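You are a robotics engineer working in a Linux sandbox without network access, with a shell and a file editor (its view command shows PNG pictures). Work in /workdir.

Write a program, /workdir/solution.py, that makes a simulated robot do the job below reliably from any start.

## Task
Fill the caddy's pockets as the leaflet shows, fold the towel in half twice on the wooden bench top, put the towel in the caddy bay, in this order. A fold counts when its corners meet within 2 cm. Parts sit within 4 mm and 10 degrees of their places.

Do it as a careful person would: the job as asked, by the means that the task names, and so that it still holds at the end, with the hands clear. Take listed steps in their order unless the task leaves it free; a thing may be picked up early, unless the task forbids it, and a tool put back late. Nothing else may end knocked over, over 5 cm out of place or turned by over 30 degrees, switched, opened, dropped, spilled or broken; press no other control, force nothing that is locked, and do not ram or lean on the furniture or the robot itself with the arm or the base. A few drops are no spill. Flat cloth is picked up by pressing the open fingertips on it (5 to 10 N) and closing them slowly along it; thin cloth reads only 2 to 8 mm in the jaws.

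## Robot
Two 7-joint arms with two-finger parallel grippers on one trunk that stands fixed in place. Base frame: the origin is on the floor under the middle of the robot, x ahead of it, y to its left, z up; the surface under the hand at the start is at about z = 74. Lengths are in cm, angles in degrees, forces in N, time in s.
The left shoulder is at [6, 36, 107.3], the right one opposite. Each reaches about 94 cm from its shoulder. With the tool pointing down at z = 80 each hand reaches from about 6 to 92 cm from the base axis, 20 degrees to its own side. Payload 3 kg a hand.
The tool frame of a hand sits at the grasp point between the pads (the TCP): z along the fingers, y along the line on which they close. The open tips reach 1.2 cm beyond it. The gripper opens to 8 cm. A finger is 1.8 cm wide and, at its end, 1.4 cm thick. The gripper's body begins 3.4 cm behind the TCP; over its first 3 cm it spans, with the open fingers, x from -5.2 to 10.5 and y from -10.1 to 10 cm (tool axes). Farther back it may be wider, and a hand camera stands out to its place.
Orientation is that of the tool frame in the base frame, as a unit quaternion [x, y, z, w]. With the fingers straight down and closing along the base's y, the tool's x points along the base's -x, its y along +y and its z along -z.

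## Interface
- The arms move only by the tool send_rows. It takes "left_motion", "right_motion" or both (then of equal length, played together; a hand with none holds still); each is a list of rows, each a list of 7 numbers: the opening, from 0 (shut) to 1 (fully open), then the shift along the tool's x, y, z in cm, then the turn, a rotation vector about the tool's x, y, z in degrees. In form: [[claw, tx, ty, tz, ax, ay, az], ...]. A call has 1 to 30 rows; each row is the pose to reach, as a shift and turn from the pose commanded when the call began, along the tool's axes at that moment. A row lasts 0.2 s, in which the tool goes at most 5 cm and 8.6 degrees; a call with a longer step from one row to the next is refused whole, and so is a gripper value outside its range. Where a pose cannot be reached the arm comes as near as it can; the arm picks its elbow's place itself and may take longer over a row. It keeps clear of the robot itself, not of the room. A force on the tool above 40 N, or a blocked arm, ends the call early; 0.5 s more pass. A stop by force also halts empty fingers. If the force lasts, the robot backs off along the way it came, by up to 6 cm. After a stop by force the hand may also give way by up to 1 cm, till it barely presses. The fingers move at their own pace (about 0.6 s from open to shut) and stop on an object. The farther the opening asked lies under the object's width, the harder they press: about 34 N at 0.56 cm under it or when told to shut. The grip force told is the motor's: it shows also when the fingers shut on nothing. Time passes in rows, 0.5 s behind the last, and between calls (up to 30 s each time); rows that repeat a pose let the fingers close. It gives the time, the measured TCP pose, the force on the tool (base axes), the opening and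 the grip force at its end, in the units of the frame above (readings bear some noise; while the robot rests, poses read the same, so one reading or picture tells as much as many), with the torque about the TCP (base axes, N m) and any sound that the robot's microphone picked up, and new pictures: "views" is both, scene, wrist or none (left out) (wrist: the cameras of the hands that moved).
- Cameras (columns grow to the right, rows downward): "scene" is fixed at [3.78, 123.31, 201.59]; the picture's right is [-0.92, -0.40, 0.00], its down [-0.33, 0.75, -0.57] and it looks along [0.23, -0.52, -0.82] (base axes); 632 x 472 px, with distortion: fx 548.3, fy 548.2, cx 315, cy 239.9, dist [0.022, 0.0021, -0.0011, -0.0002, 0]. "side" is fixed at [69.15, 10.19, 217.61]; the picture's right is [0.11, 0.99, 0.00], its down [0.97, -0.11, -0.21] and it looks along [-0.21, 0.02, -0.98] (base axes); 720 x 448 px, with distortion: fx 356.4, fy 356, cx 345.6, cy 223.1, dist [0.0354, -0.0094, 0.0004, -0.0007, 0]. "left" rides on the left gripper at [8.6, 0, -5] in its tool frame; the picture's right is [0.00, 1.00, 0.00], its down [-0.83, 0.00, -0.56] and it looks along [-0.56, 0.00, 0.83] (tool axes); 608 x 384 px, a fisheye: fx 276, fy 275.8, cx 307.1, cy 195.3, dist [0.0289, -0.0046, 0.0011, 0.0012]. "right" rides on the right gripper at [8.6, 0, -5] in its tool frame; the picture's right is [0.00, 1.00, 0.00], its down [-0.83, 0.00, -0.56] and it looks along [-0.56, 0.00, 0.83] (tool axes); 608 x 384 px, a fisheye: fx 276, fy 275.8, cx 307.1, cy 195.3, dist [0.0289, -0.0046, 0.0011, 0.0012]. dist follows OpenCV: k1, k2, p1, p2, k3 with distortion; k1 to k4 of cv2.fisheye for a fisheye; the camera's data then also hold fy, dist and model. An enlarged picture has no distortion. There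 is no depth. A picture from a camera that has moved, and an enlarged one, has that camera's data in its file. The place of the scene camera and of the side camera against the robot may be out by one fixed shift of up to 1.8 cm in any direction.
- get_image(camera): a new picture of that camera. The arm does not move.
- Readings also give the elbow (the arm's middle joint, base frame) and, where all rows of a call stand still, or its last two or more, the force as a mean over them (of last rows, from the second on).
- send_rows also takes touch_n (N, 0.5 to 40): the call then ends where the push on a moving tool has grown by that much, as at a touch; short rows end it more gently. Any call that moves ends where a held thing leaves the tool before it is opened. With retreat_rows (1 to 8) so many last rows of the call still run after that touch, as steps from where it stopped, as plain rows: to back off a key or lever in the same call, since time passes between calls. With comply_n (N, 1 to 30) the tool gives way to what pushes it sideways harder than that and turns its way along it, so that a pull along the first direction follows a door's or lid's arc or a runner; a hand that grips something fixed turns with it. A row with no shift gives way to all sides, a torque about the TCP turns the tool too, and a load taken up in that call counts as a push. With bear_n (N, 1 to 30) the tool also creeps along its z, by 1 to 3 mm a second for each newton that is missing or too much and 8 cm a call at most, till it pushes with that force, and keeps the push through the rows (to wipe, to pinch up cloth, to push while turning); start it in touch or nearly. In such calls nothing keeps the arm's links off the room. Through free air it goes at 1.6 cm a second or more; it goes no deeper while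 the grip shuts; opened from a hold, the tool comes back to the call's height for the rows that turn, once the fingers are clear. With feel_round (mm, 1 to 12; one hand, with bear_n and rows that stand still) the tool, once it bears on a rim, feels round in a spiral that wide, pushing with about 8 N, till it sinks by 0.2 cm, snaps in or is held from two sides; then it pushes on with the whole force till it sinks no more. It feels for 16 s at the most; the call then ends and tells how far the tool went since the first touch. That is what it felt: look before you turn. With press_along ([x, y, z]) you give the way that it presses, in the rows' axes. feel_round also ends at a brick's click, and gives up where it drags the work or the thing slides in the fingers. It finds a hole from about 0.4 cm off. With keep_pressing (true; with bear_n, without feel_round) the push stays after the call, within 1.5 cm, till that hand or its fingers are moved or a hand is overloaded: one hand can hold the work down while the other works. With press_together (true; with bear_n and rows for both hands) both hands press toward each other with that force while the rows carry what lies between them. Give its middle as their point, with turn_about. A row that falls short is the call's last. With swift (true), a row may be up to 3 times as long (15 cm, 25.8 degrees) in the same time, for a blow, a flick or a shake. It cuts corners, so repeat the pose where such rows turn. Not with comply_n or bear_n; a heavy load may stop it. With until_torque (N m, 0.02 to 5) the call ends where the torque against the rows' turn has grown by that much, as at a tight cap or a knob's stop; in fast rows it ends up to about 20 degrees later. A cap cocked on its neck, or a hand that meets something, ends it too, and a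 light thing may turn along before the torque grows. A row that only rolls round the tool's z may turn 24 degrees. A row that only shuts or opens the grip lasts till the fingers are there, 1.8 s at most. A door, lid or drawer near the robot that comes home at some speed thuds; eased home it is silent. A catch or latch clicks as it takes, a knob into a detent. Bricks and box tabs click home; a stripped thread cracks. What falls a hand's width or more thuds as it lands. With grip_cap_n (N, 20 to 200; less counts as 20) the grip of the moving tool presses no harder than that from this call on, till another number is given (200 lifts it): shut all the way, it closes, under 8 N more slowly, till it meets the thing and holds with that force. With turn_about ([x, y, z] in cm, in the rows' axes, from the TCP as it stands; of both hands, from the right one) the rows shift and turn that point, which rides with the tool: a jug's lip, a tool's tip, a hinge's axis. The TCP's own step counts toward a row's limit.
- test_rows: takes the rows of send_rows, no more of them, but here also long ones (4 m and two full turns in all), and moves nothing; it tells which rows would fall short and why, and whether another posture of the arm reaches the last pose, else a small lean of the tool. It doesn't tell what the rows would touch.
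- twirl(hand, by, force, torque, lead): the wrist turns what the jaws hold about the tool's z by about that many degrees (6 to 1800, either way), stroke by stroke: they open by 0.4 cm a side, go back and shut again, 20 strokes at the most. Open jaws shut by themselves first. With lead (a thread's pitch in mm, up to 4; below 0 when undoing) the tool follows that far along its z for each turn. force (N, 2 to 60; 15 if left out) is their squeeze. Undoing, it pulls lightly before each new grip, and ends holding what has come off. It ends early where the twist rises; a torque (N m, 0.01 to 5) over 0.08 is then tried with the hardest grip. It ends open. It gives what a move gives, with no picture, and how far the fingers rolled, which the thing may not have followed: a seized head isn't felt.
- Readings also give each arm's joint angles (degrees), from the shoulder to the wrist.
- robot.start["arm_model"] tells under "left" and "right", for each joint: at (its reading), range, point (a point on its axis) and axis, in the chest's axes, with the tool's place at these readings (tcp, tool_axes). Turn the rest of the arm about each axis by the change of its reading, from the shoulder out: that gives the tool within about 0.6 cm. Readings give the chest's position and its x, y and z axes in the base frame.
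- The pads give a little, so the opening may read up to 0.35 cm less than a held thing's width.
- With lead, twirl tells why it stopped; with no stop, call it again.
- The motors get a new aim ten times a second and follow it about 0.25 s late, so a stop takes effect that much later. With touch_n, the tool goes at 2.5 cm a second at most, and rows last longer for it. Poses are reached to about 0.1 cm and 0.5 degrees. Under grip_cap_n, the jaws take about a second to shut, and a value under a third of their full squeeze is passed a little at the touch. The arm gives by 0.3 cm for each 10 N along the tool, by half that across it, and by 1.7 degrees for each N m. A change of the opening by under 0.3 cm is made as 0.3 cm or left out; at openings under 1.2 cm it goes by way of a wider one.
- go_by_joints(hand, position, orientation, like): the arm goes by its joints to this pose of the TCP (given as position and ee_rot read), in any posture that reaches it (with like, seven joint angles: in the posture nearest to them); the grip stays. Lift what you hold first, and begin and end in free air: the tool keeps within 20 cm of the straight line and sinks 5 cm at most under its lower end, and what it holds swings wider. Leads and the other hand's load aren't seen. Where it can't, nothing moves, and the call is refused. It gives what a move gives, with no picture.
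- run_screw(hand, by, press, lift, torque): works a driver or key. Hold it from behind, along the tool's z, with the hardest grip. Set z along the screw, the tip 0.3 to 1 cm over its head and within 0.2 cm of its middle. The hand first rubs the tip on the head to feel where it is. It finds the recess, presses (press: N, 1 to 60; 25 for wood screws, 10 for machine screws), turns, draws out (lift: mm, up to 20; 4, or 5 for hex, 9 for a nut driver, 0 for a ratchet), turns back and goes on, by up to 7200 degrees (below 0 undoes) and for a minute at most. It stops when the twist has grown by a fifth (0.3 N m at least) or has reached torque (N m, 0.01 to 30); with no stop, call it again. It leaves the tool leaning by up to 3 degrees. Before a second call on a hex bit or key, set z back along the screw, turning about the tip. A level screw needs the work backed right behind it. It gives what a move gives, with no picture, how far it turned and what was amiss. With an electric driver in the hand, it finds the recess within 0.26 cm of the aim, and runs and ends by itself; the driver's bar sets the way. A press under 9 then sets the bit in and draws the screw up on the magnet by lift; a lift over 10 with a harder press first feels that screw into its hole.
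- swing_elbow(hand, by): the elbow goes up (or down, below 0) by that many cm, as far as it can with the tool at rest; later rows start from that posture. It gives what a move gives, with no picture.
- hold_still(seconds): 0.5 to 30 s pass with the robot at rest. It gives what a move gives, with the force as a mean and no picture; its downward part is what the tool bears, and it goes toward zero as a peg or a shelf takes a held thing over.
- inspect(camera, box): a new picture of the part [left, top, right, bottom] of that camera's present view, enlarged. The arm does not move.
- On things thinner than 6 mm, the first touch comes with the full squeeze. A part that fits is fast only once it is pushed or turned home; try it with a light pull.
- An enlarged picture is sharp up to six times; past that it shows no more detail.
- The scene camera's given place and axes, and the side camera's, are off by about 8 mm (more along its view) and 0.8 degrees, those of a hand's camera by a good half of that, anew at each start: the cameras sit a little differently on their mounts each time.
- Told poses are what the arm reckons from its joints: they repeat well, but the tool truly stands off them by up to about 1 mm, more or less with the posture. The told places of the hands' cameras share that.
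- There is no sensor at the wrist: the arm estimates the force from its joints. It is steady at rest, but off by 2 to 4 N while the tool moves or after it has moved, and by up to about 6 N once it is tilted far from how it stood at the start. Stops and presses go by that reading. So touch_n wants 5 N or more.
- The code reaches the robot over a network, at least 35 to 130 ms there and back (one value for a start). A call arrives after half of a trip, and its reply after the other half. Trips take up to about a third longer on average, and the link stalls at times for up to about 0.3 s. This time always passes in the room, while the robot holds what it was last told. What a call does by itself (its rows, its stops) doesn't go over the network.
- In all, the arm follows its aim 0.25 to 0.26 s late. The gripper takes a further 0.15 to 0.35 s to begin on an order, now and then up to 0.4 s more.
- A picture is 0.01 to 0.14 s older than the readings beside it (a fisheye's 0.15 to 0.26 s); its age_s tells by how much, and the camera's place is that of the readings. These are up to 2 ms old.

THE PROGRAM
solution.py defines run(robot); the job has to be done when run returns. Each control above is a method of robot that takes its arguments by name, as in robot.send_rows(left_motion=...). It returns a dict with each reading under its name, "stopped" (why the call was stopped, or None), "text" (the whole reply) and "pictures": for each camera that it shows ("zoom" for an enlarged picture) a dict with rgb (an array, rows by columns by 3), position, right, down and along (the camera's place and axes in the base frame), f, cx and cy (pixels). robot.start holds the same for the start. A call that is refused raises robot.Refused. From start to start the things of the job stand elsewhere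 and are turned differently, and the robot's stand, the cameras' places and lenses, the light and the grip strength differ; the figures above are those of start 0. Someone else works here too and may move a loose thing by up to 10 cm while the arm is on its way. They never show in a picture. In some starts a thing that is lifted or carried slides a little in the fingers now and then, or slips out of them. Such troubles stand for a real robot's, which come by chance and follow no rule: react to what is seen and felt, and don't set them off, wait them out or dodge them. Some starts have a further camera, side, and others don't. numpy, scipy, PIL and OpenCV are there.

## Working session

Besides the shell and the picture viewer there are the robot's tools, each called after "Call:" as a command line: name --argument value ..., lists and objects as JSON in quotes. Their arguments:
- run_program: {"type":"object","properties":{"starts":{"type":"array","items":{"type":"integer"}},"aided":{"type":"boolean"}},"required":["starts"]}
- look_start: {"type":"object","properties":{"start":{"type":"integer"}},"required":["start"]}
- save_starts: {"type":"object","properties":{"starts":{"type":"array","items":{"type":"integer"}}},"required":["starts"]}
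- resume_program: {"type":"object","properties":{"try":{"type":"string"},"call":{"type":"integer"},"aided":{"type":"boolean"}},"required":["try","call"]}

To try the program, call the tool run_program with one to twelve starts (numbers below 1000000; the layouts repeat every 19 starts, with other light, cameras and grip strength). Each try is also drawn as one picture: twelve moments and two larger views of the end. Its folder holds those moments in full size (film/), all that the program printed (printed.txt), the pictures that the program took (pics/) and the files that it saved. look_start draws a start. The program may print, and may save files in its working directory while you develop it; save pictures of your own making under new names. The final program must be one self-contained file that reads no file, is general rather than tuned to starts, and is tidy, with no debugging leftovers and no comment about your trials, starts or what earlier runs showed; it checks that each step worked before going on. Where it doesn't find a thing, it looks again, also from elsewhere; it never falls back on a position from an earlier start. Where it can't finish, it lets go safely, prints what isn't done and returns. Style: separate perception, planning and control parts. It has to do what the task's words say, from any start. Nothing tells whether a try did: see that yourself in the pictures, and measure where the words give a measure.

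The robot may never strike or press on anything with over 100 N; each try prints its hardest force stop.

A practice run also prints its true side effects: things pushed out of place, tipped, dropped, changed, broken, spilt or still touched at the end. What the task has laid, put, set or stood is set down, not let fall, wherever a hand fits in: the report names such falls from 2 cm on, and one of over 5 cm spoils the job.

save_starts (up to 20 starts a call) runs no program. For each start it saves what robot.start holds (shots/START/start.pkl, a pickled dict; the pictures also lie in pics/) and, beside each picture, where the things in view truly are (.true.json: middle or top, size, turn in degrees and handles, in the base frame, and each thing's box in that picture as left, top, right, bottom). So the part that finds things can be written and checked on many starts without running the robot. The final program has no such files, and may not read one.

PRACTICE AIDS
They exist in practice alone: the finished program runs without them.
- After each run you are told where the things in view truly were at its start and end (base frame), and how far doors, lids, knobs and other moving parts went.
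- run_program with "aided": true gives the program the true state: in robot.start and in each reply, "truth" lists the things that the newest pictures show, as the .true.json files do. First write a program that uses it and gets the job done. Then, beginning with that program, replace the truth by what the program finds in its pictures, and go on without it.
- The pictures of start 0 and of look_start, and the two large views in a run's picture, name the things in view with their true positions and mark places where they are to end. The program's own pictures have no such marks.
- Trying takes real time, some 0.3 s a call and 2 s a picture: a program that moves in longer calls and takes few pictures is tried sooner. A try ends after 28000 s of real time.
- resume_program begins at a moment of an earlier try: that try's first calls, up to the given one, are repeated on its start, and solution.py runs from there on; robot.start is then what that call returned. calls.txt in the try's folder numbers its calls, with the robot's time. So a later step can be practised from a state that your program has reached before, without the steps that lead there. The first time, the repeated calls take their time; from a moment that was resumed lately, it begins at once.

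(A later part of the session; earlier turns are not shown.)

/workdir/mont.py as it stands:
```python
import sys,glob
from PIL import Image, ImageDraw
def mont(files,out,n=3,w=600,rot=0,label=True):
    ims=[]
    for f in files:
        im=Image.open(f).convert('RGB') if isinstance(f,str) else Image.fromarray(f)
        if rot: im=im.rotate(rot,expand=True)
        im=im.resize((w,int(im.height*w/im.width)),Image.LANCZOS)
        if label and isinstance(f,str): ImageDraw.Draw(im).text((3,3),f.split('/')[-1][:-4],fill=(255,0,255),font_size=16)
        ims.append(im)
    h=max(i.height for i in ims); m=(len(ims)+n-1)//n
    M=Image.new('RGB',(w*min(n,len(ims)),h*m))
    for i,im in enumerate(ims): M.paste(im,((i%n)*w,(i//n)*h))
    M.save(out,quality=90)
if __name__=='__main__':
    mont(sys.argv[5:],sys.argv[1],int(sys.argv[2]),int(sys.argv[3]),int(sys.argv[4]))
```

Call:
run_program --starts '[57,58,59,60,61,63,64,65,66,67,68,71]' --aided true

```text
start 57: the program ran to its end; ended at 148 s after 85 calls; force stops 0; side effects: none; picture: runs/099_start57/film.png
truly, at the start (base frame, cm): spare servo middle [42.7, -13.2, 77.2], turned -90.0 degrees; grease pot middle [53.1, -10.1, 77.6], turned -118.0 degrees; fuse case middle [38.1, -13.2, 77.3], turned -90.0 degrees; spare motor middle [47.7, -13.2, 78.5], turned -90.0 degrees; purple cell middle [62.9, -11.0, 78.6], turned -90.0 degrees; purple cell middle [62.9, -15.4, 78.6], turned -90.0 degrees; battery pack middle [54.4, -23.1, 75.0], turned -175.0 degrees; towel middle [50.5, 39.5, 76.1], its own corners [[55.9, 37.6, 74.1], [53.2, 50.4, 75.6], [51.2, 48.2, 74.1], [39.9, 30.4, 74.1]], 25% lying open; wooden bench top top [67.5, 37.0, 74.0], turned 90.0 degrees; caddy bay top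 [50.5, 13.0, 74.6], turned -90.0 degrees; spares board middle [50.5, -13.2, 75.2], turned -90.0 degrees; pit caddy middle [50.5, 9.0, 75.5], turned -90.0 degrees; pit kit leaflet middle [80.0, 23.4, 87.3], turned -94.0 degrees; green fuse middle [73.9, -50.7, 76.7], turned -90.0 degrees; team t-shirt middle [78.5, 60.8, 76.6], its own corners (two of the hem, then the upper outer ends) [[84.0, 63.1, 74.6], [81.4, 58.5, 74.2], [77.6, 64.2, 74.1], [78.6, 46.2, 74.7]], the middle of its top edge [74.5, 57.0, 74.2], 20% lying open; cube relay middle [62.7, -51.1, 76.9], turned -90.0 degrees
truly, at the end (base frame, cm): spare servo middle [42.7, -13.2, 77.2], turned -90.0 degrees; grease pot middle [53.1, -10.1, 77.6], turned -118.0 degrees; fuse case middle [38.1, -13.2, 77.3], turned -90.0 degrees; spare motor middle [47.7, -13.2, 78.5], turned -90.0 degrees; purple cell middle [62.9, -11.0, 78.6], turned -90.0 degrees; purple cell middle [62.9, -15.4, 78.6], turned -90.0 degrees; battery pack middle [54.4, -23.1, 75.0], turned -175.0 degrees; towel middle [47.9, 45.9, 74.1], its own corners [[34.7, 26.2, 74.1], [62.2, 26.5, 74.1], [61.6, 64.6, 74.8], [34.5, 65.7, 74.1]], 98% lying open; wooden bench top top [67.5, 37.0, 74.0], turned 90.0 degrees; caddy bay top [50.5, 13.0, 74.6], turned -90.0 degrees; spares board middle [50.5, -13.2, 75.2], turned -90.0 degrees; folded team t-shirt middle [48.9, 77.7, 77.1], turned -89.0 degrees; pit caddy middle [50.5, 9.0, 75.5], turned -90.0 degrees; folded team t-shirt middle [49.8, 78.2, 75.0], turned -91.0 degrees; processor module middle [57.1, -52.8, 76.4], turned -90.0 degrees; cube relay middle [62.7, -51.1, 76.9], turned -90.0 degrees

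start 58: the program ran to its end; ended at 148 s after 86 calls; force stops 0; side effects: none; picture: runs/099_start58/film.png
truly, at the start (base frame, cm): spare servo middle [42.7, -13.2, 77.2], turned -90.0 degrees; grease pot middle [53.1, -13.2, 77.6], turned -90.0 degrees; fuse case middle [33.2, -6.3, 75.1], turned 42.0 degrees; spare motor middle [47.6, -10.3, 78.5], turned -105.0 degrees; purple cell middle [62.9, -11.0, 78.6], turned -90.0 degrees; purple cell middle [62.9, -15.4, 78.6], turned -90.0 degrees; battery pack middle [58.0, -13.2, 78.7], turned -90.0 degrees; towel middle [54.8, 45.4, 75.9], its own corners [[59.0, 45.1, 74.1], [61.9, 56.2, 74.1], [54.7, 58.2, 74.1], [41.8, 39.1, 74.1]], 31% lying open; wooden bench top top [67.5, 37.0, 74.0], turned 90.0 degrees; caddy bay top [50.5, 13.0, 74.6], turned -90.0 degrees; spares board middle [50.5, -13.2, 75.2], turned -90.0 degrees; pit caddy middle [50.5, 9.0, 75.5], turned -90.0 degrees; pit kit leaflet middle [79.9, 22.0, 87.3], turned -86.0 degrees
truly, at the end (base frame, cm): spare servo middle [42.7, -13.2, 77.2], turned -90.0 degrees; grease pot middle [53.1, -13.2, 77.6], turned -90.0 degrees; fuse case middle [33.2, -6.3, 75.1], turned 42.0 degrees; spare motor middle [47.6, -10.3, 78.5], turned -105.0 degrees; purple cell middle [62.9, -11.0, 78.6], turned -90.0 degrees; purple cell middle [62.9, -15.4, 78.6], turned -90.0 degrees; battery pack middle [58.0, -13.2, 78.7], turned -90.0 degrees; towel middle [47.7, 46.0, 74.1], its own corners [[34.5, 26.3, 74.4], [62.1, 26.6, 74.1], [61.3, 64.8, 74.9], [34.2, 65.7, 74.1]], 98% lying open; wooden bench top top [67.5, 37.0, 74.0], turned 90.0 degrees; caddy bay top [50.5, 13.0, 74.6], turned -90.0 degrees; spares board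 middle [50.5, -13.2, 75.2], turned -90.0 degrees; folded team t-shirt middle [48.9, 77.7, 77.1], turned -89.0 degrees; pit caddy middle [50.5, 9.0, 75.5], turned -90.0 degrees; folded team t-shirt middle [49.8, 78.2, 75.0], turned -91.0 degrees; processor module middle [57.1, -52.8, 76.4], turned -90.0 degrees; cube relay middle [62.7, -51.1, 76.9], turned -90.0 degrees

start 59: the program ran to its end; ended at 181 s after 102 calls; force stops 0; side effects: none; picture: runs/099_start59/film.png
truly, at the start (base frame, cm): spare servo middle [44.0, -21.7, 75.0], turned -19.0 degrees; grease pot middle [56.8, -9.5, 77.6], turned 35.0 degrees; fuse case middle [36.4, -13.7, 77.3], turned 28.0 degrees; spare motor middle [47.7, -13.2, 78.5], turned -90.0 degrees; purple cell middle [62.9, -11.0, 78.6], turned -90.0 degrees; purple cell middle [62.9, -15.4, 78.6], turned -90.0 degrees; battery pack middle [54.8, -17.6, 78.7], turned -174.0 degrees; towel middle [52.2, 44.3, 75.9], its own corners [[57.2, 44.0, 74.1], [56.6, 54.1, 74.1], [54.0, 54.0, 74.1], [40.0, 39.6, 74.1]], 32% lying open; wooden bench top top [67.5, 37.0, 74.0], turned 90.0 degrees; caddy bay top [50.5, 13.0, 74.6], turned -90.0 degrees; spares board middle [50.5, -13.2, 75.2], turned -90.0 degrees; pit caddy middle [50.5, 9.0, 75.5], turned -90.0 degrees; pit kit leaflet middle [79.1, 20.9, 87.3], turned -94.0 degrees; cube relay middle [62.7, -51.1, 76.9], turned -90.0 degrees
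truly, at the end (base frame, cm): spare servo middle [44.0, -21.7, 75.0], turned -19.0 degrees; grease pot middle [56.8, -9.5, 77.6], turned 35.0 degrees; fuse case middle [36.4, -13.7, 77.3], turned 28.0 degrees; spare motor middle [47.7, -13.2, 78.5], turned -90.0 degrees; purple cell middle [62.9, -11.0, 78.6], turned -90.0 degrees; purple cell middle [62.9, -15.4, 78.6], turned -90.0 degrees; battery pack middle [54.8, -17.6, 78.7], turned -174.0 degrees; towel middle [50.0, 45.9, 74.2], its own corners [[34.1, 64.1, 74.1], [60.2, 63.4, 76.0], [67.2, 30.3, 74.1], [40.5, 25.3, 74.9]], 93% lying open; wooden bench top top [67.5, 37.0, 74.0], turned 90.0 degrees; caddy bay top [50.5, 13.0, 74.6], turned -90.0 degrees; spares board middle [50.5, -13.2, 75.2], turned -90.0 degrees; folded team t-shirt middle [48.9, 77.7, 77.1], turned -89.0 degrees; pit caddy middle [50.5, 9.0, 75.5], turned -90.0 degrees; folded team t-shirt middle [49.8, 78.2, 75.0], turned -91.0 degrees; processor module middle [57.1, -52.8, 76.4], turned -90.0 degrees; cube relay middle [62.7, -51.1, 76.9], turned -90.0 degrees

start 60: the program ran to its end; ended at 178 s after 99 calls; force stops 0; side effects: none; picture: runs/099_start60/film.png
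truly, at the start (base frame, cm): spare servo middle [46.2, -16.8, 77.2], turned 16.0 degrees; grease pot middle [52.4, -15.8, 77.6], turned 5.0 degrees; fuse case middle [35.1, -20.6, 75.1], turned 160.0 degrees; spare motor middle [48.2, -9.2, 78.5], turned 167.0 degrees; purple cell middle [54.4, -11.2, 78.6], turned -104.0 degrees; purple cell middle [69.5, -16.7, 75.0], turned -93.0 degrees; battery pack middle [57.9, -12.9, 78.7], turned -92.0 degrees; towel middle [52.5, 35.1, 76.1], its own corners [[56.4, 35.0, 74.1], [60.5, 42.7, 76.9], [53.2, 43.9, 74.1], [42.4, 27.0, 74.1]], 24% lying open; wooden bench top top [67.5, 37.0, 74.0], turned 90.0 degrees; caddy bay top [50.5, 12.9, 74.6], turned -90.0 degrees; spares board middle [50.4, -12.6, 75.2], turned -92.0 degrees; pit kit leaflet middle [80.2, 21.5, 87.3], turned -85.0 degrees; pit caddy middle [50.5, 9.0, 75.5], turned -90.0 degrees; cube relay middle [62.7, -51.2, 76.9], turned -90.0 degrees; processor module middle [57.1, -52.8, 76.4], turned -90.0 degrees; driver module middle [68.3, -51.4, 76.6], turned -90.0 degrees
truly, at the end (base frame, cm): spare servo middle [46.2, -16.8, 77.2], turned 16.0 degrees; grease pot middle [52.4, -15.8, 77.6], turned 5.0 degrees; fuse case middle [35.1, -20.6, 75.1], turned 160.0 degrees; spare motor middle [48.2, -9.2, 78.5], turned 167.0 degrees; purple cell middle [54.4, -11.2, 78.6], turned -104.0 degrees; purple cell middle [69.5, -16.7, 75.0], turned -93.0 degrees; battery pack middle [57.9, -12.9, 78.7], turned -92.0 degrees; towel middle [46.6, 46.8, 74.1], its own corners [[32.8, 28.1, 74.1], [59.5, 26.5, 74.1], [61.7, 64.1, 74.1], [34.6, 67.2, 74.1]], 98% lying open; wooden bench top top [67.5, 37.0, 74.0], turned 90.0 degrees; caddy bay top [50.5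, 12.9, 74.6], turned -90.0 degrees; spares board middle [50.4, -12.6, 75.2], turned -92.0 degrees; folded team t-shirt middle [49.0, 77.7, 77.1], turned -89.0 degrees; pit caddy middle [50.5, 9.0, 75.5], turned -90.0 degrees; folded team t-shirt middle [49.8, 78.2, 75.0], turned -91.0 degrees; processor module middle [57.1, -52.8, 76.4], turned -90.0 degrees; cube relay middle [62.7, -51.2, 76.9], turned -90.0 degrees

start 61: the program ran to its end; ended at 200 s after 115 calls; force stops 0; side effects: none; picture: runs/099_start61/film.png
truly, at the start (base frame, cm): spare servo middle [42.7, -13.2, 77.2], turned -90.0 degrees; grease pot middle [53.5, -16.1, 77.6], turned -141.0 degrees; fuse case middle [36.0, -17.2, 77.3], turned 131.0 degrees; spare motor middle [47.7, -13.2, 78.5], turned -90.0 degrees; purple cell middle [47.2, -21.6, 75.0], turned -176.0 degrees; purple cell middle [69.8, -12.9, 75.1], turned -91.0 degrees; battery pack middle [58.9, -16.4, 78.7], turned 81.0 degrees; towel middle [50.9, 35.7, 75.7], its own corners [[56.0, 35.6, 74.1], [56.3, 45.2, 77.2], [48.8, 45.8, 74.1], [41.6, 23.5, 74.1]], 30% lying open; wooden bench top top [67.5, 37.0, 74.0], turned 90.0 degrees; caddy bay top [50.5, 12.9, 74.6], turned -90.0 degrees; spares board middle [50.5, -13.2, 75.2], turned -90.0 degrees; pit caddy middle [50.5, 9.0, 75.5], turned -90.0 degrees; pit kit leaflet middle [80.3, 20.8, 87.3], turned -99.0 degrees; cube relay middle [62.7, -51.2, 76.9], turned -90.0 degrees; driver module middle [68.3, -51.4, 76.6], turned -90.0 degrees; green fuse middle [73.9, -50.8, 76.7], turned -90.0 degrees
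truly, at the end (base frame, cm): spare servo middle [42.7, -13.2, 77.2], turned -90.0 degrees; grease pot middle [53.5, -16.1, 77.6], turned -141.0 degrees; fuse case middle [36.0, -17.2, 77.3], turned 131.0 degrees; spare motor middle [47.7, -13.2, 78.5], turned -90.0 degrees; purple cell middle [47.2, -21.6, 75.0], turned -176.0 degrees; purple cell middle [69.8, -12.9, 75.1], turned -91.0 degrees; battery pack middle [58.9, -16.4, 78.7], turned 81.0 degrees; towel middle [47.0, 47.0, 74.1], its own corners [[61.1, 65.2, 74.1], [34.0, 67.3, 74.2], [32.9, 27.7, 74.1], [60.4, 27.0, 74.2]], 99% lying open; wooden bench top top [67.5, 37.0, 74.0], turned 90.0 degrees; caddy bay top [50.5, 12.9, 74.6], turned -90.0 degrees; spares board middle [50.5, -13.2, 75.2], turned -90.0 degrees; folded team t-shirt middle [49.0, 77.7, 77.1], turned -89.0 degrees; pit caddy middle [50.5, 9.0, 75.5], turned -90.0 degrees; folded team t-shirt middle [49.8, 78.2, 75.0], turned -91.0 degrees; team t-shirt middle [78.5, 60.8, 76.6], its own corners (two of the hem, then the upper outer ends) [[84.0, 63.1, 74.6], [81.4, 58.4, 74.2], [77.6, 64.2, 74.1], [78.7, 46.2, 74.7]], the middle of its top edge [74.5, 57.0, 74.2], 20% lying open

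start 63: the program ran to its end; ended at 183 s after 101 calls; force stops 0; side effects: none; picture: runs/099_start63/film.png
truly, at the start (base frame, cm): spare servo middle [42.7, -13.2, 77.2], turned -90.0 degrees; grease pot middle [59.2, -13.7, 77.6], turned -150.0 degrees; fuse case middle [39.9, -21.4, 75.1], turned 18.0 degrees; spare motor middle [69.5, -22.0, 75.8], turned 43.0 degrees; purple cell middle [58.5, -8.9, 78.6], turned -13.0 degrees; purple cell middle [54.3, -17.5, 78.6], turned -76.0 degrees; battery pack middle [47.5, -12.7, 78.7], turned -95.0 degrees; towel middle [46.9, 39.3, 76.2], its own corners [[51.7, 39.6, 74.1], [49.4, 50.8, 74.1], [49.2, 47.7, 76.1], [37.5, 30.6, 74.1]], 24% lying open; wooden bench top top [67.5, 37.0, 74.0], turned 90.0 degrees; caddy bay top [50.5, 13.0, 74.6], turned -90.0 degrees; spares board middle [50.5, -13.2, 75.2], turned -90.0 degrees; pit caddy middle [50.5, 9.0, 75.5], turned -90.0 degrees; pit kit leaflet middle [77.9, 23.6, 87.3], turned -90.0 degrees
truly, at the end (base frame, cm): spare servo middle [42.7, -13.2, 77.2], turned -90.0 degrees; grease pot middle [59.2, -13.7, 77.6], turned -150.0 degrees; fuse case middle [39.9, -21.4, 75.1], turned 18.0 degrees; spare motor middle [69.5, -22.0, 75.8], turned 43.0 degrees; purple cell middle [58.5, -8.9, 78.6], turned -13.0 degrees; purple cell middle [54.3, -17.5, 78.6], turned -76.0 degrees; battery pack middle [47.5, -12.7, 78.7], turned -95.0 degrees; towel middle [47.1, 47.4, 74.1], its own corners [[33.1, 28.2, 74.1], [60.5, 27.3, 74.1], [61.6, 65.4, 74.1], [34.9, 67.4, 74.1]], 99% lying open; wooden bench top top [67.5, 37.0, 74.0], turned 90.0 degrees; caddy bay top [50.5, 13.0, 74.6], turned -90.0 degrees; spares board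 middle [50.5, -13.2, 75.2], turned -90.0 degrees; folded team t-shirt middle [48.9, 77.7, 77.1], turned -89.0 degrees; pit caddy middle [50.5, 9.0, 75.5], turned -90.0 degrees; folded team t-shirt middle [49.8, 78.2, 75.0], turned -91.0 degrees; processor module middle [57.1, -52.8, 76.4], turned -90.0 degrees; cube relay middle [62.7, -51.1, 76.9], turned -90.0 degrees

start 64: the program ran to its end; ended at 210 s after 119 calls; force stops 0; side effects: none; picture: runs/099_start64/film.png
truly, at the start (base frame, cm): spare servo middle [42.7, -13.2, 77.2], turned -90.0 degrees; grease pot middle [53.1, -13.2, 77.6], turned -90.0 degrees; fuse case middle [32.6, -18.9, 75.1], turned 84.0 degrees; spare motor middle [36.4, -9.1, 78.5], turned 101.0 degrees; purple cell middle [62.9, -11.0, 78.6], turned -90.0 degrees; purple cell middle [67.8, -24.7, 75.0], turned 66.0 degrees; battery pack middle [59.1, -13.4, 78.7], turned -90.0 degrees; towel middle [51.6, 42.7, 75.9], its own corners [[55.8, 40.5, 74.1], [55.6, 52.7, 74.1], [52.4, 51.8, 74.1], [41.0, 37.0, 74.1]], 29% lying open; wooden bench top top [67.5, 37.0, 74.0], turned 90.0 degrees; caddy bay top [50.5, 12.9, 74.6], turned -90.0 degrees; pit caddy middle [50.5, 9.0, 75.5], turned -90.0 degrees; spares board middle [50.5, -13.2, 75.2], turned -90.0 degrees; pit kit leaflet middle [81.6, 22.0, 87.3], turned -81.0 degrees
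truly, at the end (base frame, cm): spare servo middle [42.7, -13.2, 77.2], turned -90.0 degrees; grease pot middle [53.1, -13.2, 77.6], turned -90.0 degrees; fuse case middle [32.6, -18.9, 75.1], turned 84.0 degrees; spare motor middle [36.4, -9.1, 78.5], turned 101.0 degrees; purple cell middle [62.9, -11.0, 78.6], turned -90.0 degrees; purple cell middle [67.8, -24.7, 75.0], turned 66.0 degrees; battery pack middle [59.1, -13.4, 78.7], turned -90.0 degrees; towel middle [50.1, 47.3, 74.2], its own corners [[36.6, 67.2, 74.1], [62.2, 63.7, 74.7], [61.5, 26.8, 75.4], [38.6, 28.1, 75.1]], 91% lying open; wooden bench top top [67.5, 37.0, 74.0], turned 90.0 degrees; caddy bay top [50.5, 12.9, 74.6], turned -90.0 degrees; spares board middle [50.5, -13.2, 75.2], turned -90.0 degrees; folded team t-shirt middle [49.0, 77.7, 77.1], turned -89.0 degrees; pit caddy middle [50.5, 9.0, 75.5], turned -90.0 degrees; folded team t-shirt middle [49.8, 78.2, 75.0], turned -91.0 degrees; processor module middle [57.1, -52.8, 76.4], turned -90.0 degrees; cube relay middle [62.7, -51.2, 76.9], turned -90.0 degrees

start 65: the program ran to its end; ended at 181 s after 103 calls; force stops 0; side effects: none; picture: runs/099_start65/film.png
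truly, at the start (base frame, cm): spare servo middle [42.7, -23.2, 77.2], turned -90.0 degrees; grease pot middle [53.1, -23.2, 77.6], turned -90.0 degrees; fuse case middle [38.1, -23.2, 77.3], turned -90.0 degrees; spare motor middle [47.7, -23.2, 78.5], turned -90.0 degrees; purple cell middle [62.9, -21.0, 78.6], turned -90.0 degrees; purple cell middle [53.6, -19.1, 78.6], turned 79.0 degrees; battery pack middle [59.0, -27.6, 78.7], turned 101.0 degrees; towel middle [52.0, 27.7, 76.4], its own corners [[56.3, 28.8, 74.1], [54.0, 37.5, 77.1], [54.2, 24.8, 80.7], [42.1, 21.7, 74.1]], 24% lying open; wooden bench top top [67.5, 27.0, 74.0], turned 90.0 degrees; caddy bay top [50.5, 2.9, 74.6], turned -90.0 degrees; spares board middle [50.5, -23.2, 75.2], turned -90.0 degrees; pit caddy middle [50.5, -1.0, 75.5], turned -90.0 degrees; pit kit leaflet middle [79.2, 14.2, 87.3], turned -90.0 degrees; team t-shirt middle [78.5, 50.8, 76.6], its own corners (two of the hem, then the upper outer ends) [[84.0, 53.1, 74.6], [81.4, 48.4, 74.2], [77.6, 54.2, 74.1], [78.7, 36.2, 74.7]], the middle of its top edge [74.5, 47.0, 74.2], 20% lying open
truly, at the end (base frame, cm): spare servo middle [42.7, -23.2, 77.2], turned -90.0 degrees; grease pot middle [53.1, -23.2, 77.6], turned -90.0 degrees; fuse case middle [38.1, -23.2, 77.3], turned -90.0 degrees; spare motor middle [47.7, -23.2, 78.5], turned -90.0 degrees; purple cell middle [62.9, -21.0, 78.6], turned -90.0 degrees; purple cell middle [53.6, -19.1, 78.6], turned 79.0 degrees; battery pack middle [59.0, -27.6, 78.7], turned 101.0 degrees; towel middle [48.7, 35.1, 74.1], its own corners [[35.3, 55.2, 74.1], [60.8, 52.8, 75.7], [62.0, 16.1, 75.5], [36.2, 16.5, 76.2]], 97% lying open; wooden bench top top [67.5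, 27.0, 74.0], turned 90.0 degrees; caddy bay top [50.5, 2.9, 74.6], turned -90.0 degrees; spares board middle [50.5, -23.2, 75.2], turned -90.0 degrees; folded team t-shirt middle [49.0, 67.7, 77.1], turned -89.0 degrees; pit caddy middle [50.5, -1.0, 75.5], turned -90.0 degrees; folded team t-shirt middle [49.8, 68.2, 75.0], turned -91.0 degrees; processor module middle [57.1, -62.8, 76.4], turned -90.0 degrees; cube relay middle [62.7, -61.2, 76.9], turned -90.0 degrees

start 66: the program ran to its end; ended at 210 s after 123 calls; force stops 0; side effects: none; picture: runs/099_start66/film.png
truly, at the start (base frame, cm): spare servo middle [42.7, -3.2, 77.2], turned -90.0 degrees; grease pot middle [53.1, -3.2, 77.6], turned -90.0 degrees; fuse case middle [38.1, -3.2, 77.3], turned -90.0 degrees; spare motor middle [47.7, -3.2, 78.5], turned -90.0 degrees; purple cell middle [54.4, 3.9, 77.5], turned 73.0 degrees; purple cell middle [49.1, -11.2, 75.0], turned -1.0 degrees; battery pack middle [68.1, -12.8, 75.0], turned -156.0 degrees; towel middle [52.3, 48.5, 76.1], its own corners [[57.5, 46.5, 74.1], [57.4, 59.9, 77.2], [48.6, 55.7, 74.1], [42.9, 38.4, 74.1]], 27% lying open; wooden bench top top [67.5, 47.0, 74.0], turned 90.0 degrees; caddy bay top [50.5, 23.0, 74.6], turned -90.0 degrees; spares board middle [50.5, -3.2, 75.2], turned -90.0 degrees; pit caddy middle [50.5, 19.0, 75.5], turned -90.0 degrees; pit kit leaflet middle [79.4, 30.6, 87.3], turned -93.0 degrees
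truly, at the end (base frame, cm): spare servo middle [42.7, -3.2, 77.2], turned -90.0 degrees; grease pot middle [53.1, -3.2, 77.6], turned -90.0 degrees; fuse case middle [38.1, -3.2, 77.3], turned -90.0 degrees; spare motor middle [47.7, -3.2, 78.5], turned -90.0 degrees; purple cell middle [54.0, 4.3, 77.0], turned 77.0 degrees; purple cell middle [49.1, -11.2, 75.0], turned -1.0 degrees; battery pack middle [68.1, -12.8, 75.0], turned -156.0 degrees; towel middle [45.3, 56.0, 74.1], its own corners [[29.4, 38.8, 74.0], [55.9, 34.7, 74.9], [61.8, 71.8, 74.1], [35.1, 77.8, 74.1]], 98% lying open; wooden bench top top [67.5, 47.0, 74.0], turned 90.0 degrees; caddy bay top [48.0, 23.7, 74.6], turned -86.0 degrees; spares board middle [50.5, -3.2, 75.2], turned -90.0 degrees; folded team t-shirt middle [49.0, 87.7, 77.1], turned -89.0 degrees; pit caddy middle [48.2, 19.8, 75.5], turned -86.0 degrees; folded team t-shirt middle [49.8, 88.2, 75.0], turned -91.0 degrees; processor module middle [57.1, -42.8, 76.4], turned -90.0 degrees; cube relay middle [62.7, -41.2, 76.9], turned -90.0 degrees

start 67: the program ran to its end; ended at 284 s after 163 calls; force stops 0; side effects: none; picture: runs/099_start67/film.png
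truly, at the start (base frame, cm): spare servo middle [43.5, -20.9, 75.0], turned 11.0 degrees; grease pot middle [55.8, -21.7, 75.6], turned -1.0 degrees; fuse case middle [36.2, -15.5, 77.3], turned 76.0 degrees; spare motor middle [47.7, -13.2, 78.5], turned -90.0 degrees; purple cell middle [51.6, -6.1, 77.5], turned -112.0 degrees; purple cell middle [62.9, -15.4, 78.6], turned -90.0 degrees; battery pack middle [58.0, -13.2, 78.7], turned -90.0 degrees; towel middle [47.7, 41.5, 76.1], its own corners [[51.8, 41.7, 74.1], [51.8, 52.9, 74.1], [53.7, 45.0, 77.9], [45.4, 34.4, 75.9]], 24% lying open; wooden bench top top [67.5, 37.0, 74.0], turned 90.0 degrees; caddy bay top [50.5, 13.0, 74.6], turned -90.0 degrees; spares board middle [50.5, -13.2, 75.2], turned -90.0 degrees; pit caddy middle [50.5, 9.1, 75.5], turned -90.0 degrees; team t-shirt middle [78.5, 60.8, 76.6], its own corners (two of the hem, then the upper outer ends) [[84.0, 63.1, 74.6], [81.4, 58.5, 74.2], [77.6, 64.2, 74.1], [78.6, 46.2, 74.7]], the middle of its top edge [74.5, 57.0, 74.2], 20% lying open; pit kit leaflet middle [83.1, 22.3, 87.3], turned -98.0 degrees; cube relay middle [62.7, -51.1, 76.9], turned -90.0 degrees; folded team t-shirt middle [48.9, 77.7, 77.1], turned -89.0 degrees
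truly, at the end (base frame, cm): spare servo middle [43.5, -20.9, 75.0], turned 11.0 degrees; grease pot middle [55.8, -21.7, 75.6], turned -1.0 degrees; fuse case middle [36.2, -15.5, 77.3], turned 76.0 degrees; spare motor middle [47.7, -13.2, 78.5], turned -90.0 degrees; purple cell middle [51.6, -6.1, 77.5], turned -112.0 degrees; purple cell middle [62.9, -15.4, 78.6], turned -90.0 degrees; battery pack middle [58.0, -13.2, 78.7], turned -90.0 degrees; towel middle [47.8, 45.7, 74.1], its own corners [[34.3, 65.1, 74.9], [59.6, 63.4, 76.1], [61.9, 26.9, 74.9], [35.6, 26.8, 75.3]], 99% lying open; wooden bench top top [67.5, 37.0, 74.0], turned 90.0 degrees; caddy bay top [50.5, 13.0, 74.6], turned -90.0 degrees; spares board middle [50.5, -13.2, 75.2], turned -90.0 degrees; folded team t-shirt middle [48.9, 77.7, 77.1], turned -89.0 degrees; pit caddy middle [50.5, 9.1, 75.5], turned -90.0 degrees; folded team t-shirt middle [49.8, 78.2, 75.0], turned -91.0 degrees; processor module middle [57.1, -52.8, 76.4], turned -90.0 degrees; cube relay middle [62.7, -51.1, 76.9], turned -90.0 degrees

start 68: the program ran to its end; ended at 152 s after 85 calls; force stops 0; side effects: none; picture: runs/099_start68/film.png
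truly, at the start (base frame, cm): spare servo middle [42.5, -15.3, 77.2], turned -111.0 degrees; grease pot middle [53.1, -13.2, 77.6], turned -90.0 degrees; fuse case middle [36.4, -11.2, 77.3], turned 123.0 degrees; spare motor middle [49.6, -23.7, 75.8], turned 175.0 degrees; purple cell middle [62.9, -11.0, 78.6], turned -90.0 degrees; purple cell middle [48.1, -9.1, 78.6], turned -145.0 degrees; battery pack middle [58.0, -13.2, 78.7], turned -90.0 degrees; towel middle [52.4, 38.2, 76.0], its own corners [[57.0, 38.3, 74.1], [63.3, 45.2, 76.3], [51.5, 47.0, 76.0], [42.3, 31.0, 74.1]], 28% lying open; wooden bench top top [67.5, 37.0, 74.0], turned 90.0 degrees; caddy bay top [50.5, 12.9, 74.6], turned -90.0 degrees; spares board middle [50.5, -13.2, 75.2], turned -90.0 degrees; pit caddy middle [50.5, 9.0, 75.5], turned -90.0 degrees; pit kit leaflet middle [79.0, 23.9, 87.3], turned -86.0 degrees
truly, at the end (base frame, cm): spare servo middle [42.5, -15.3, 77.2], turned -111.0 degrees; grease pot middle [53.1, -13.2, 77.6], turned -90.0 degrees; fuse case middle [36.4, -11.2, 77.3], turned 123.0 degrees; spare motor middle [49.6, -23.7, 75.8], turned 175.0 degrees; purple cell middle [62.9, -11.0, 78.6], turned -90.0 degrees; purple cell middle [48.1, -9.1, 78.6], turned -145.0 degrees; battery pack middle [58.0, -13.2, 78.7], turned -90.0 degrees; towel middle [49.4, 47.5, 74.2], its own corners [[64.0, 64.0, 75.5], [37.8, 68.2, 74.1], [34.4, 28.8, 74.1], [62.2, 27.7, 74.1]], 96% lying open; wooden bench top top [67.5, 37.0, 74.0], turned 90.0 degrees; caddy bay top [50.5, 12.9, 74.6], turned -90.0 degrees; spares board middle [50.5, -13.2, 75.2], turned -90.0 degrees; folded team t-shirt middle [49.0, 77.7, 77.1], turned -89.0 degrees; pit caddy middle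 [50.5, 9.0, 75.5], turned -90.0 degrees; folded team t-shirt middle [49.8, 78.2, 75.0], turned -91.0 degrees; processor module middle [57.1, -52.8, 76.4], turned -90.0 degrees; cube relay middle [62.7, -51.2, 76.9], turned -90.0 degrees

start 71: the program ran to its end; ended at 182 s after 103 calls; force stops 0; side effects: none; picture: runs/099_start71/film.png
truly, at the start (base frame, cm): spare servo middle [42.7, -23.8, 77.2], turned -91.0 degrees; grease pot middle [53.1, -23.9, 77.6], turned -91.0 degrees; fuse case middle [36.7, -25.1, 77.3], turned -69.0 degrees; spare motor middle [47.7, -23.9, 78.5], turned -91.0 degrees; purple cell middle [62.9, -21.8, 78.6], turned -91.0 degrees; purple cell middle [50.7, -16.5, 77.2], turned -118.0 degrees; battery pack middle [58.0, -24.0, 78.7], turned -91.0 degrees; towel middle [57.0, 34.0, 75.8], its own corners [[62.0, 33.4, 74.1], [65.2, 42.5, 77.4], [55.6, 47.2, 74.1], [43.9, 26.7, 74.1]], 31% lying open; wooden bench top top [67.5, 27.0, 74.0], turned 90.0 degrees; caddy bay top [50.5, 3.0, 74.6], turned -90.0 degrees; spares board middle [50.5, -23.9, 75.2], turned -91.0 degrees; pit kit leaflet middle [84.4, 12.9, 87.3], turned -86.0 degrees; pit caddy middle [50.5, -0.9, 75.5], turned -90.0 degrees
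truly, at the end (base frame, cm): spare servo middle [42.7, -23.8, 77.2], turned -91.0 degrees; grease pot middle [53.1, -23.9, 77.6], turned -91.0 degrees; fuse case middle [36.7, -25.1, 77.3], turned -69.0 degrees; spare motor middle [47.7, -23.9, 78.5], turned -91.0 degrees; purple cell middle [62.9, -21.8, 78.6], turned -91.0 degrees; purple cell middle [50.7, -16.5, 77.2], turned -118.0 degrees; battery pack middle [58.0, -24.0, 78.7], turned -91.0 degrees; towel middle [47.5, 36.6, 74.1], its own corners [[34.1, 16.9, 74.1], [61.0, 17.0, 74.8], [61.3, 54.9, 74.1], [34.2, 56.5, 74.1]], 98% lying open; wooden bench top top [67.5, 27.0, 74.0], turned 90.0 degrees; caddy bay top [50.5, 3.0, 74.6], turned -90.0 degrees; spares board middle [50.5, -23.9, 75.2], turned -91.0 degrees; folded team t-shirt middle [48.9, 67.7, 77.1], turned -89.0 degrees; pit caddy middle [50.5, -0.9, 75.5], turned -90.0 degrees; folded team t-shirt middle [49.8, 68.2, 75.0], turned -91.0 degrees; processor module middle [57.1, -62.8, 76.4], turned -90.0 degrees; cube relay middle [62.7, -61.1, 76.9], turned -90.0 degrees
```

```bash
cd /workdir; python lg.py 099 s 57 58 59 60 61 63 64 65 66 67 68 71 | cut -c1-520; F=""; for s in 57 58 59 60 61 63 64 65 66 67 68 71; do F="$F $(ls runs/099_start$s/o*.png | tail -1)"; done; python mont.py v/m.png 4 320 0 $F
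```

```text
== 57 #0 
 47.9 None 0 #1 L 39,30 y-59 w0.24 T[0.2] Rair 0.19 length 41.4 [1.5,-0.0,-0.7] SPAN 45.6 #7 choice [(40.7,47.3 a88 s23/9)] #8 L 40,47 y-102 w0.22 SPAN 37.5 #9 SPREAD 148.1

== 58 #0 
 45.5 None 0 #1 L 41,39 y-65 w0.23 T[0.29] Rair 0.2 length 40.9 [1.5,-0.0,-0.6] SPAN 45.2 #7 choice [(39.9,47.3 a88 s23/9)] #8 L 40,47 y-102 w0.23 SPAN 38.2 #9 SPREAD 147.7

== 59 #0 
 46.6 None 0 #1 L 61,41 y-115 w0.84 T[0.08] Rair 0.25 length 33.6 [1.5,0.0,-0.5] T[0.24] Lair 0.2 length 39.8 [1.7,-0.0,0.1] SPAN 45.5 #12 choice [(38.5,45.3 a90 s27/12)] #13 L 38,45 y-94 w0.25 SPAN 35.8 #14 SPREAD 181.3

== 60 #0 
 48.1 None 0 #1 L 42,27 y-64 w0.22 T[0.19] Rair 0.15 length 42.8 [1.0,0.1,-1.3] SPAN 44.3 #7 choice [] #8 L 61,60 y-36 w0.81 SPAN 43.6 #9 choice [(45.7,51.3 a97 s9/19)] #10 L 45,51 y-79 w0.22 SPAN 35.3 #11 SPREAD 177.7

== 61 #0 
 48.7 None 0 #1 L 56,46 y-18 w0.58 T[0.99] T[0.23] Rair 0.18 length 41.2 [0.8,0.0,0.1] SPAN 43.0 #11 choice [] #12 L 60,61 y-25 w0.3 SPAN 45.7 #13 choice [(44.6,50.7 a93 s8/15)] #14 L 44,50 y-69 w0.22 SPAN 38.5 #15 SPREAD 199.7

== 63 #0 
 47.5 None 0 #1 L 37,30 y-49 w0.25 T[0.19] Rair 0.17 length 42.4 [0.9,-0.0,-1.3] SPAN 45.1 #7 choice [] #8 L 62,60 y-16 w0.25 SPAN 44.1 #9 choice [(47.8,50.6 a93 s12/20)] #10 L 47,50 y-71 w0.22 SPAN 36.6 #11 SPREAD 182.7

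== 64 #0 
 46.6 None 0 #1 L 60,39 y-116 w0.38 T[0.27] Rair 0.25 length 35.0 [1.9,0.1,1.5] T[0.53] Lair 0.18 length 41.7 [1.1,0.5,-2.0] SPAN 45.9 #12 choice [] #13 L 60,60 y-26 w1.35 SPAN 45.5 #14 choice [(50.4,47.6 a99 s8/3)] #15 L 49,47 y-85 w0.3 SPAN 36.7 #16 SPREAD 209.4

== 65 #0 
 47.4 None 0 #1 L 61,26 y-110 w0.81 T[0.14] Rair 0.21 length 32.9 [3.4,0.7,1.4] T[1.11,0.37] Lair 0.21 length 39.3 [2.3,0.1,0.3] SPAN 46.1 #12 choice [(40.2,33.7 a89 s26/7)] #13 L 40,33 y-94 w0.27 SPAN 33.9 #14 SPREAD 181.1

== 66 #0 
 46.7 None 0 #1 L 54,39 y-126 w1.1 T[0.21] Rair 0.19 length 34.3 [2.3,0.0,0.6] T[0.37] Lair 0.19 length 40.3 [2.6,-0.1,-0.9] SPAN 45.9 #12 choice [] #13 L 60,69 y-19 w0.3 SPAN 45.0 #14 choice [(47.5,57.6 a98 s9/19)] #15 L 47,57 y-73 w0.23 SPAN 37.0 #16 SPREAD 209.6

== 67 #0 
 47.1 None 0 #1 L 51,52 y0 w0.42 T[0.24,2.38] Rair 0.2 length 42.1 [2.3,0.1,1.3] SPAN 46.2 #7 choice [] #8 L 61,56 y-29 w0.42 SPAN 42.9 #9 choice [(49.7,48.5 a96 s8/14)] #10 L 49,48 y-84 w0.25 SPAN 37.5 #11 
 180.1 ((62.0,65.1 a86 s38/24),(60.6,26.5 a92 s27/38)) 2 #12 R 61,26 y59 lean 14 w0.31 #13 L 61,64 y-53 w0.25 SPAN 38.8 #14 
 233.4 ((34.9,66.1 a104 s4/9),(33.2,26.8 a90 s38/26)) 2 #15 R 33,27 y136 w0.28 #16 L 34,63 y-135 w0.31 SPAN 37.4 #17 SPREAD 284.2

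== 68 #0 
 46.4 None 0 #1 L 62,47 y-18 w0.53 T[0.26,1.34,0.88,0.6] Rair 0.19 length 42.4 [1.8,0.0,-0.7] SPAN 44.0 #7 choice [(43.9,48.7 a90 s13/7)] #8 L 44,48 y-101 w0.2 SPAN 37.4 #9 SPREAD 152.3

== 71 #0 
 48.8 None 0 #1 L 44,26 y-63 w0.22 T[0.12] Rair 0.19 length 41.3 [1.0,0.1,-0.7] SPAN 45.5 #7 choice [] #8 L 61,50 y-46 w0.27 SPAN 45.3 #9 choice [(47.3,38.8 a91 s9/20)] #10 L 47,38 y-77 w0.22 SPAN 37.0 #11 SPREAD 182.1
```

View /workdir/v/m.png

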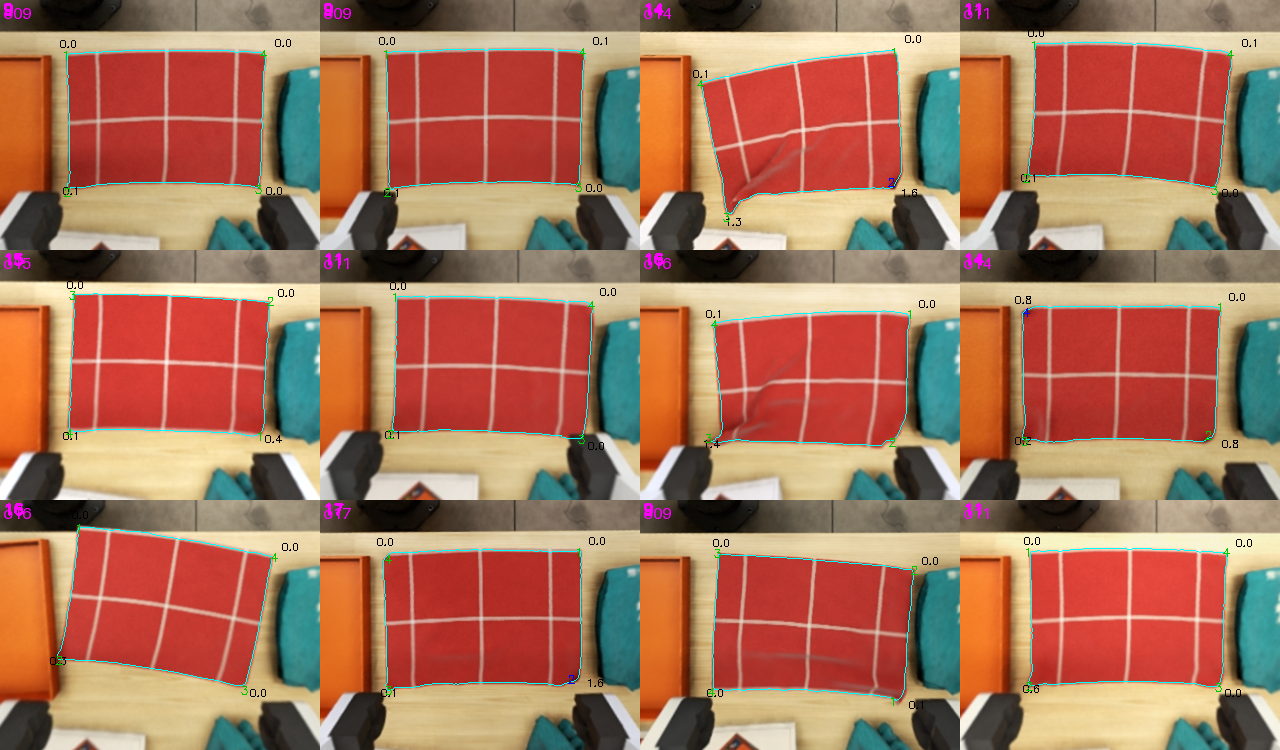

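```bash
cd /workdir && python mont.py v/m.png 4 320 0 runs/099_start66/o{12,13,14,15}.png runs/099_start64/o{12,14}.png runs/099_start60/o{07,09}.png runs/099_start61/o{11,13}.png runs/099_start67/o{09,11}.png
```

```text
(no output)
```

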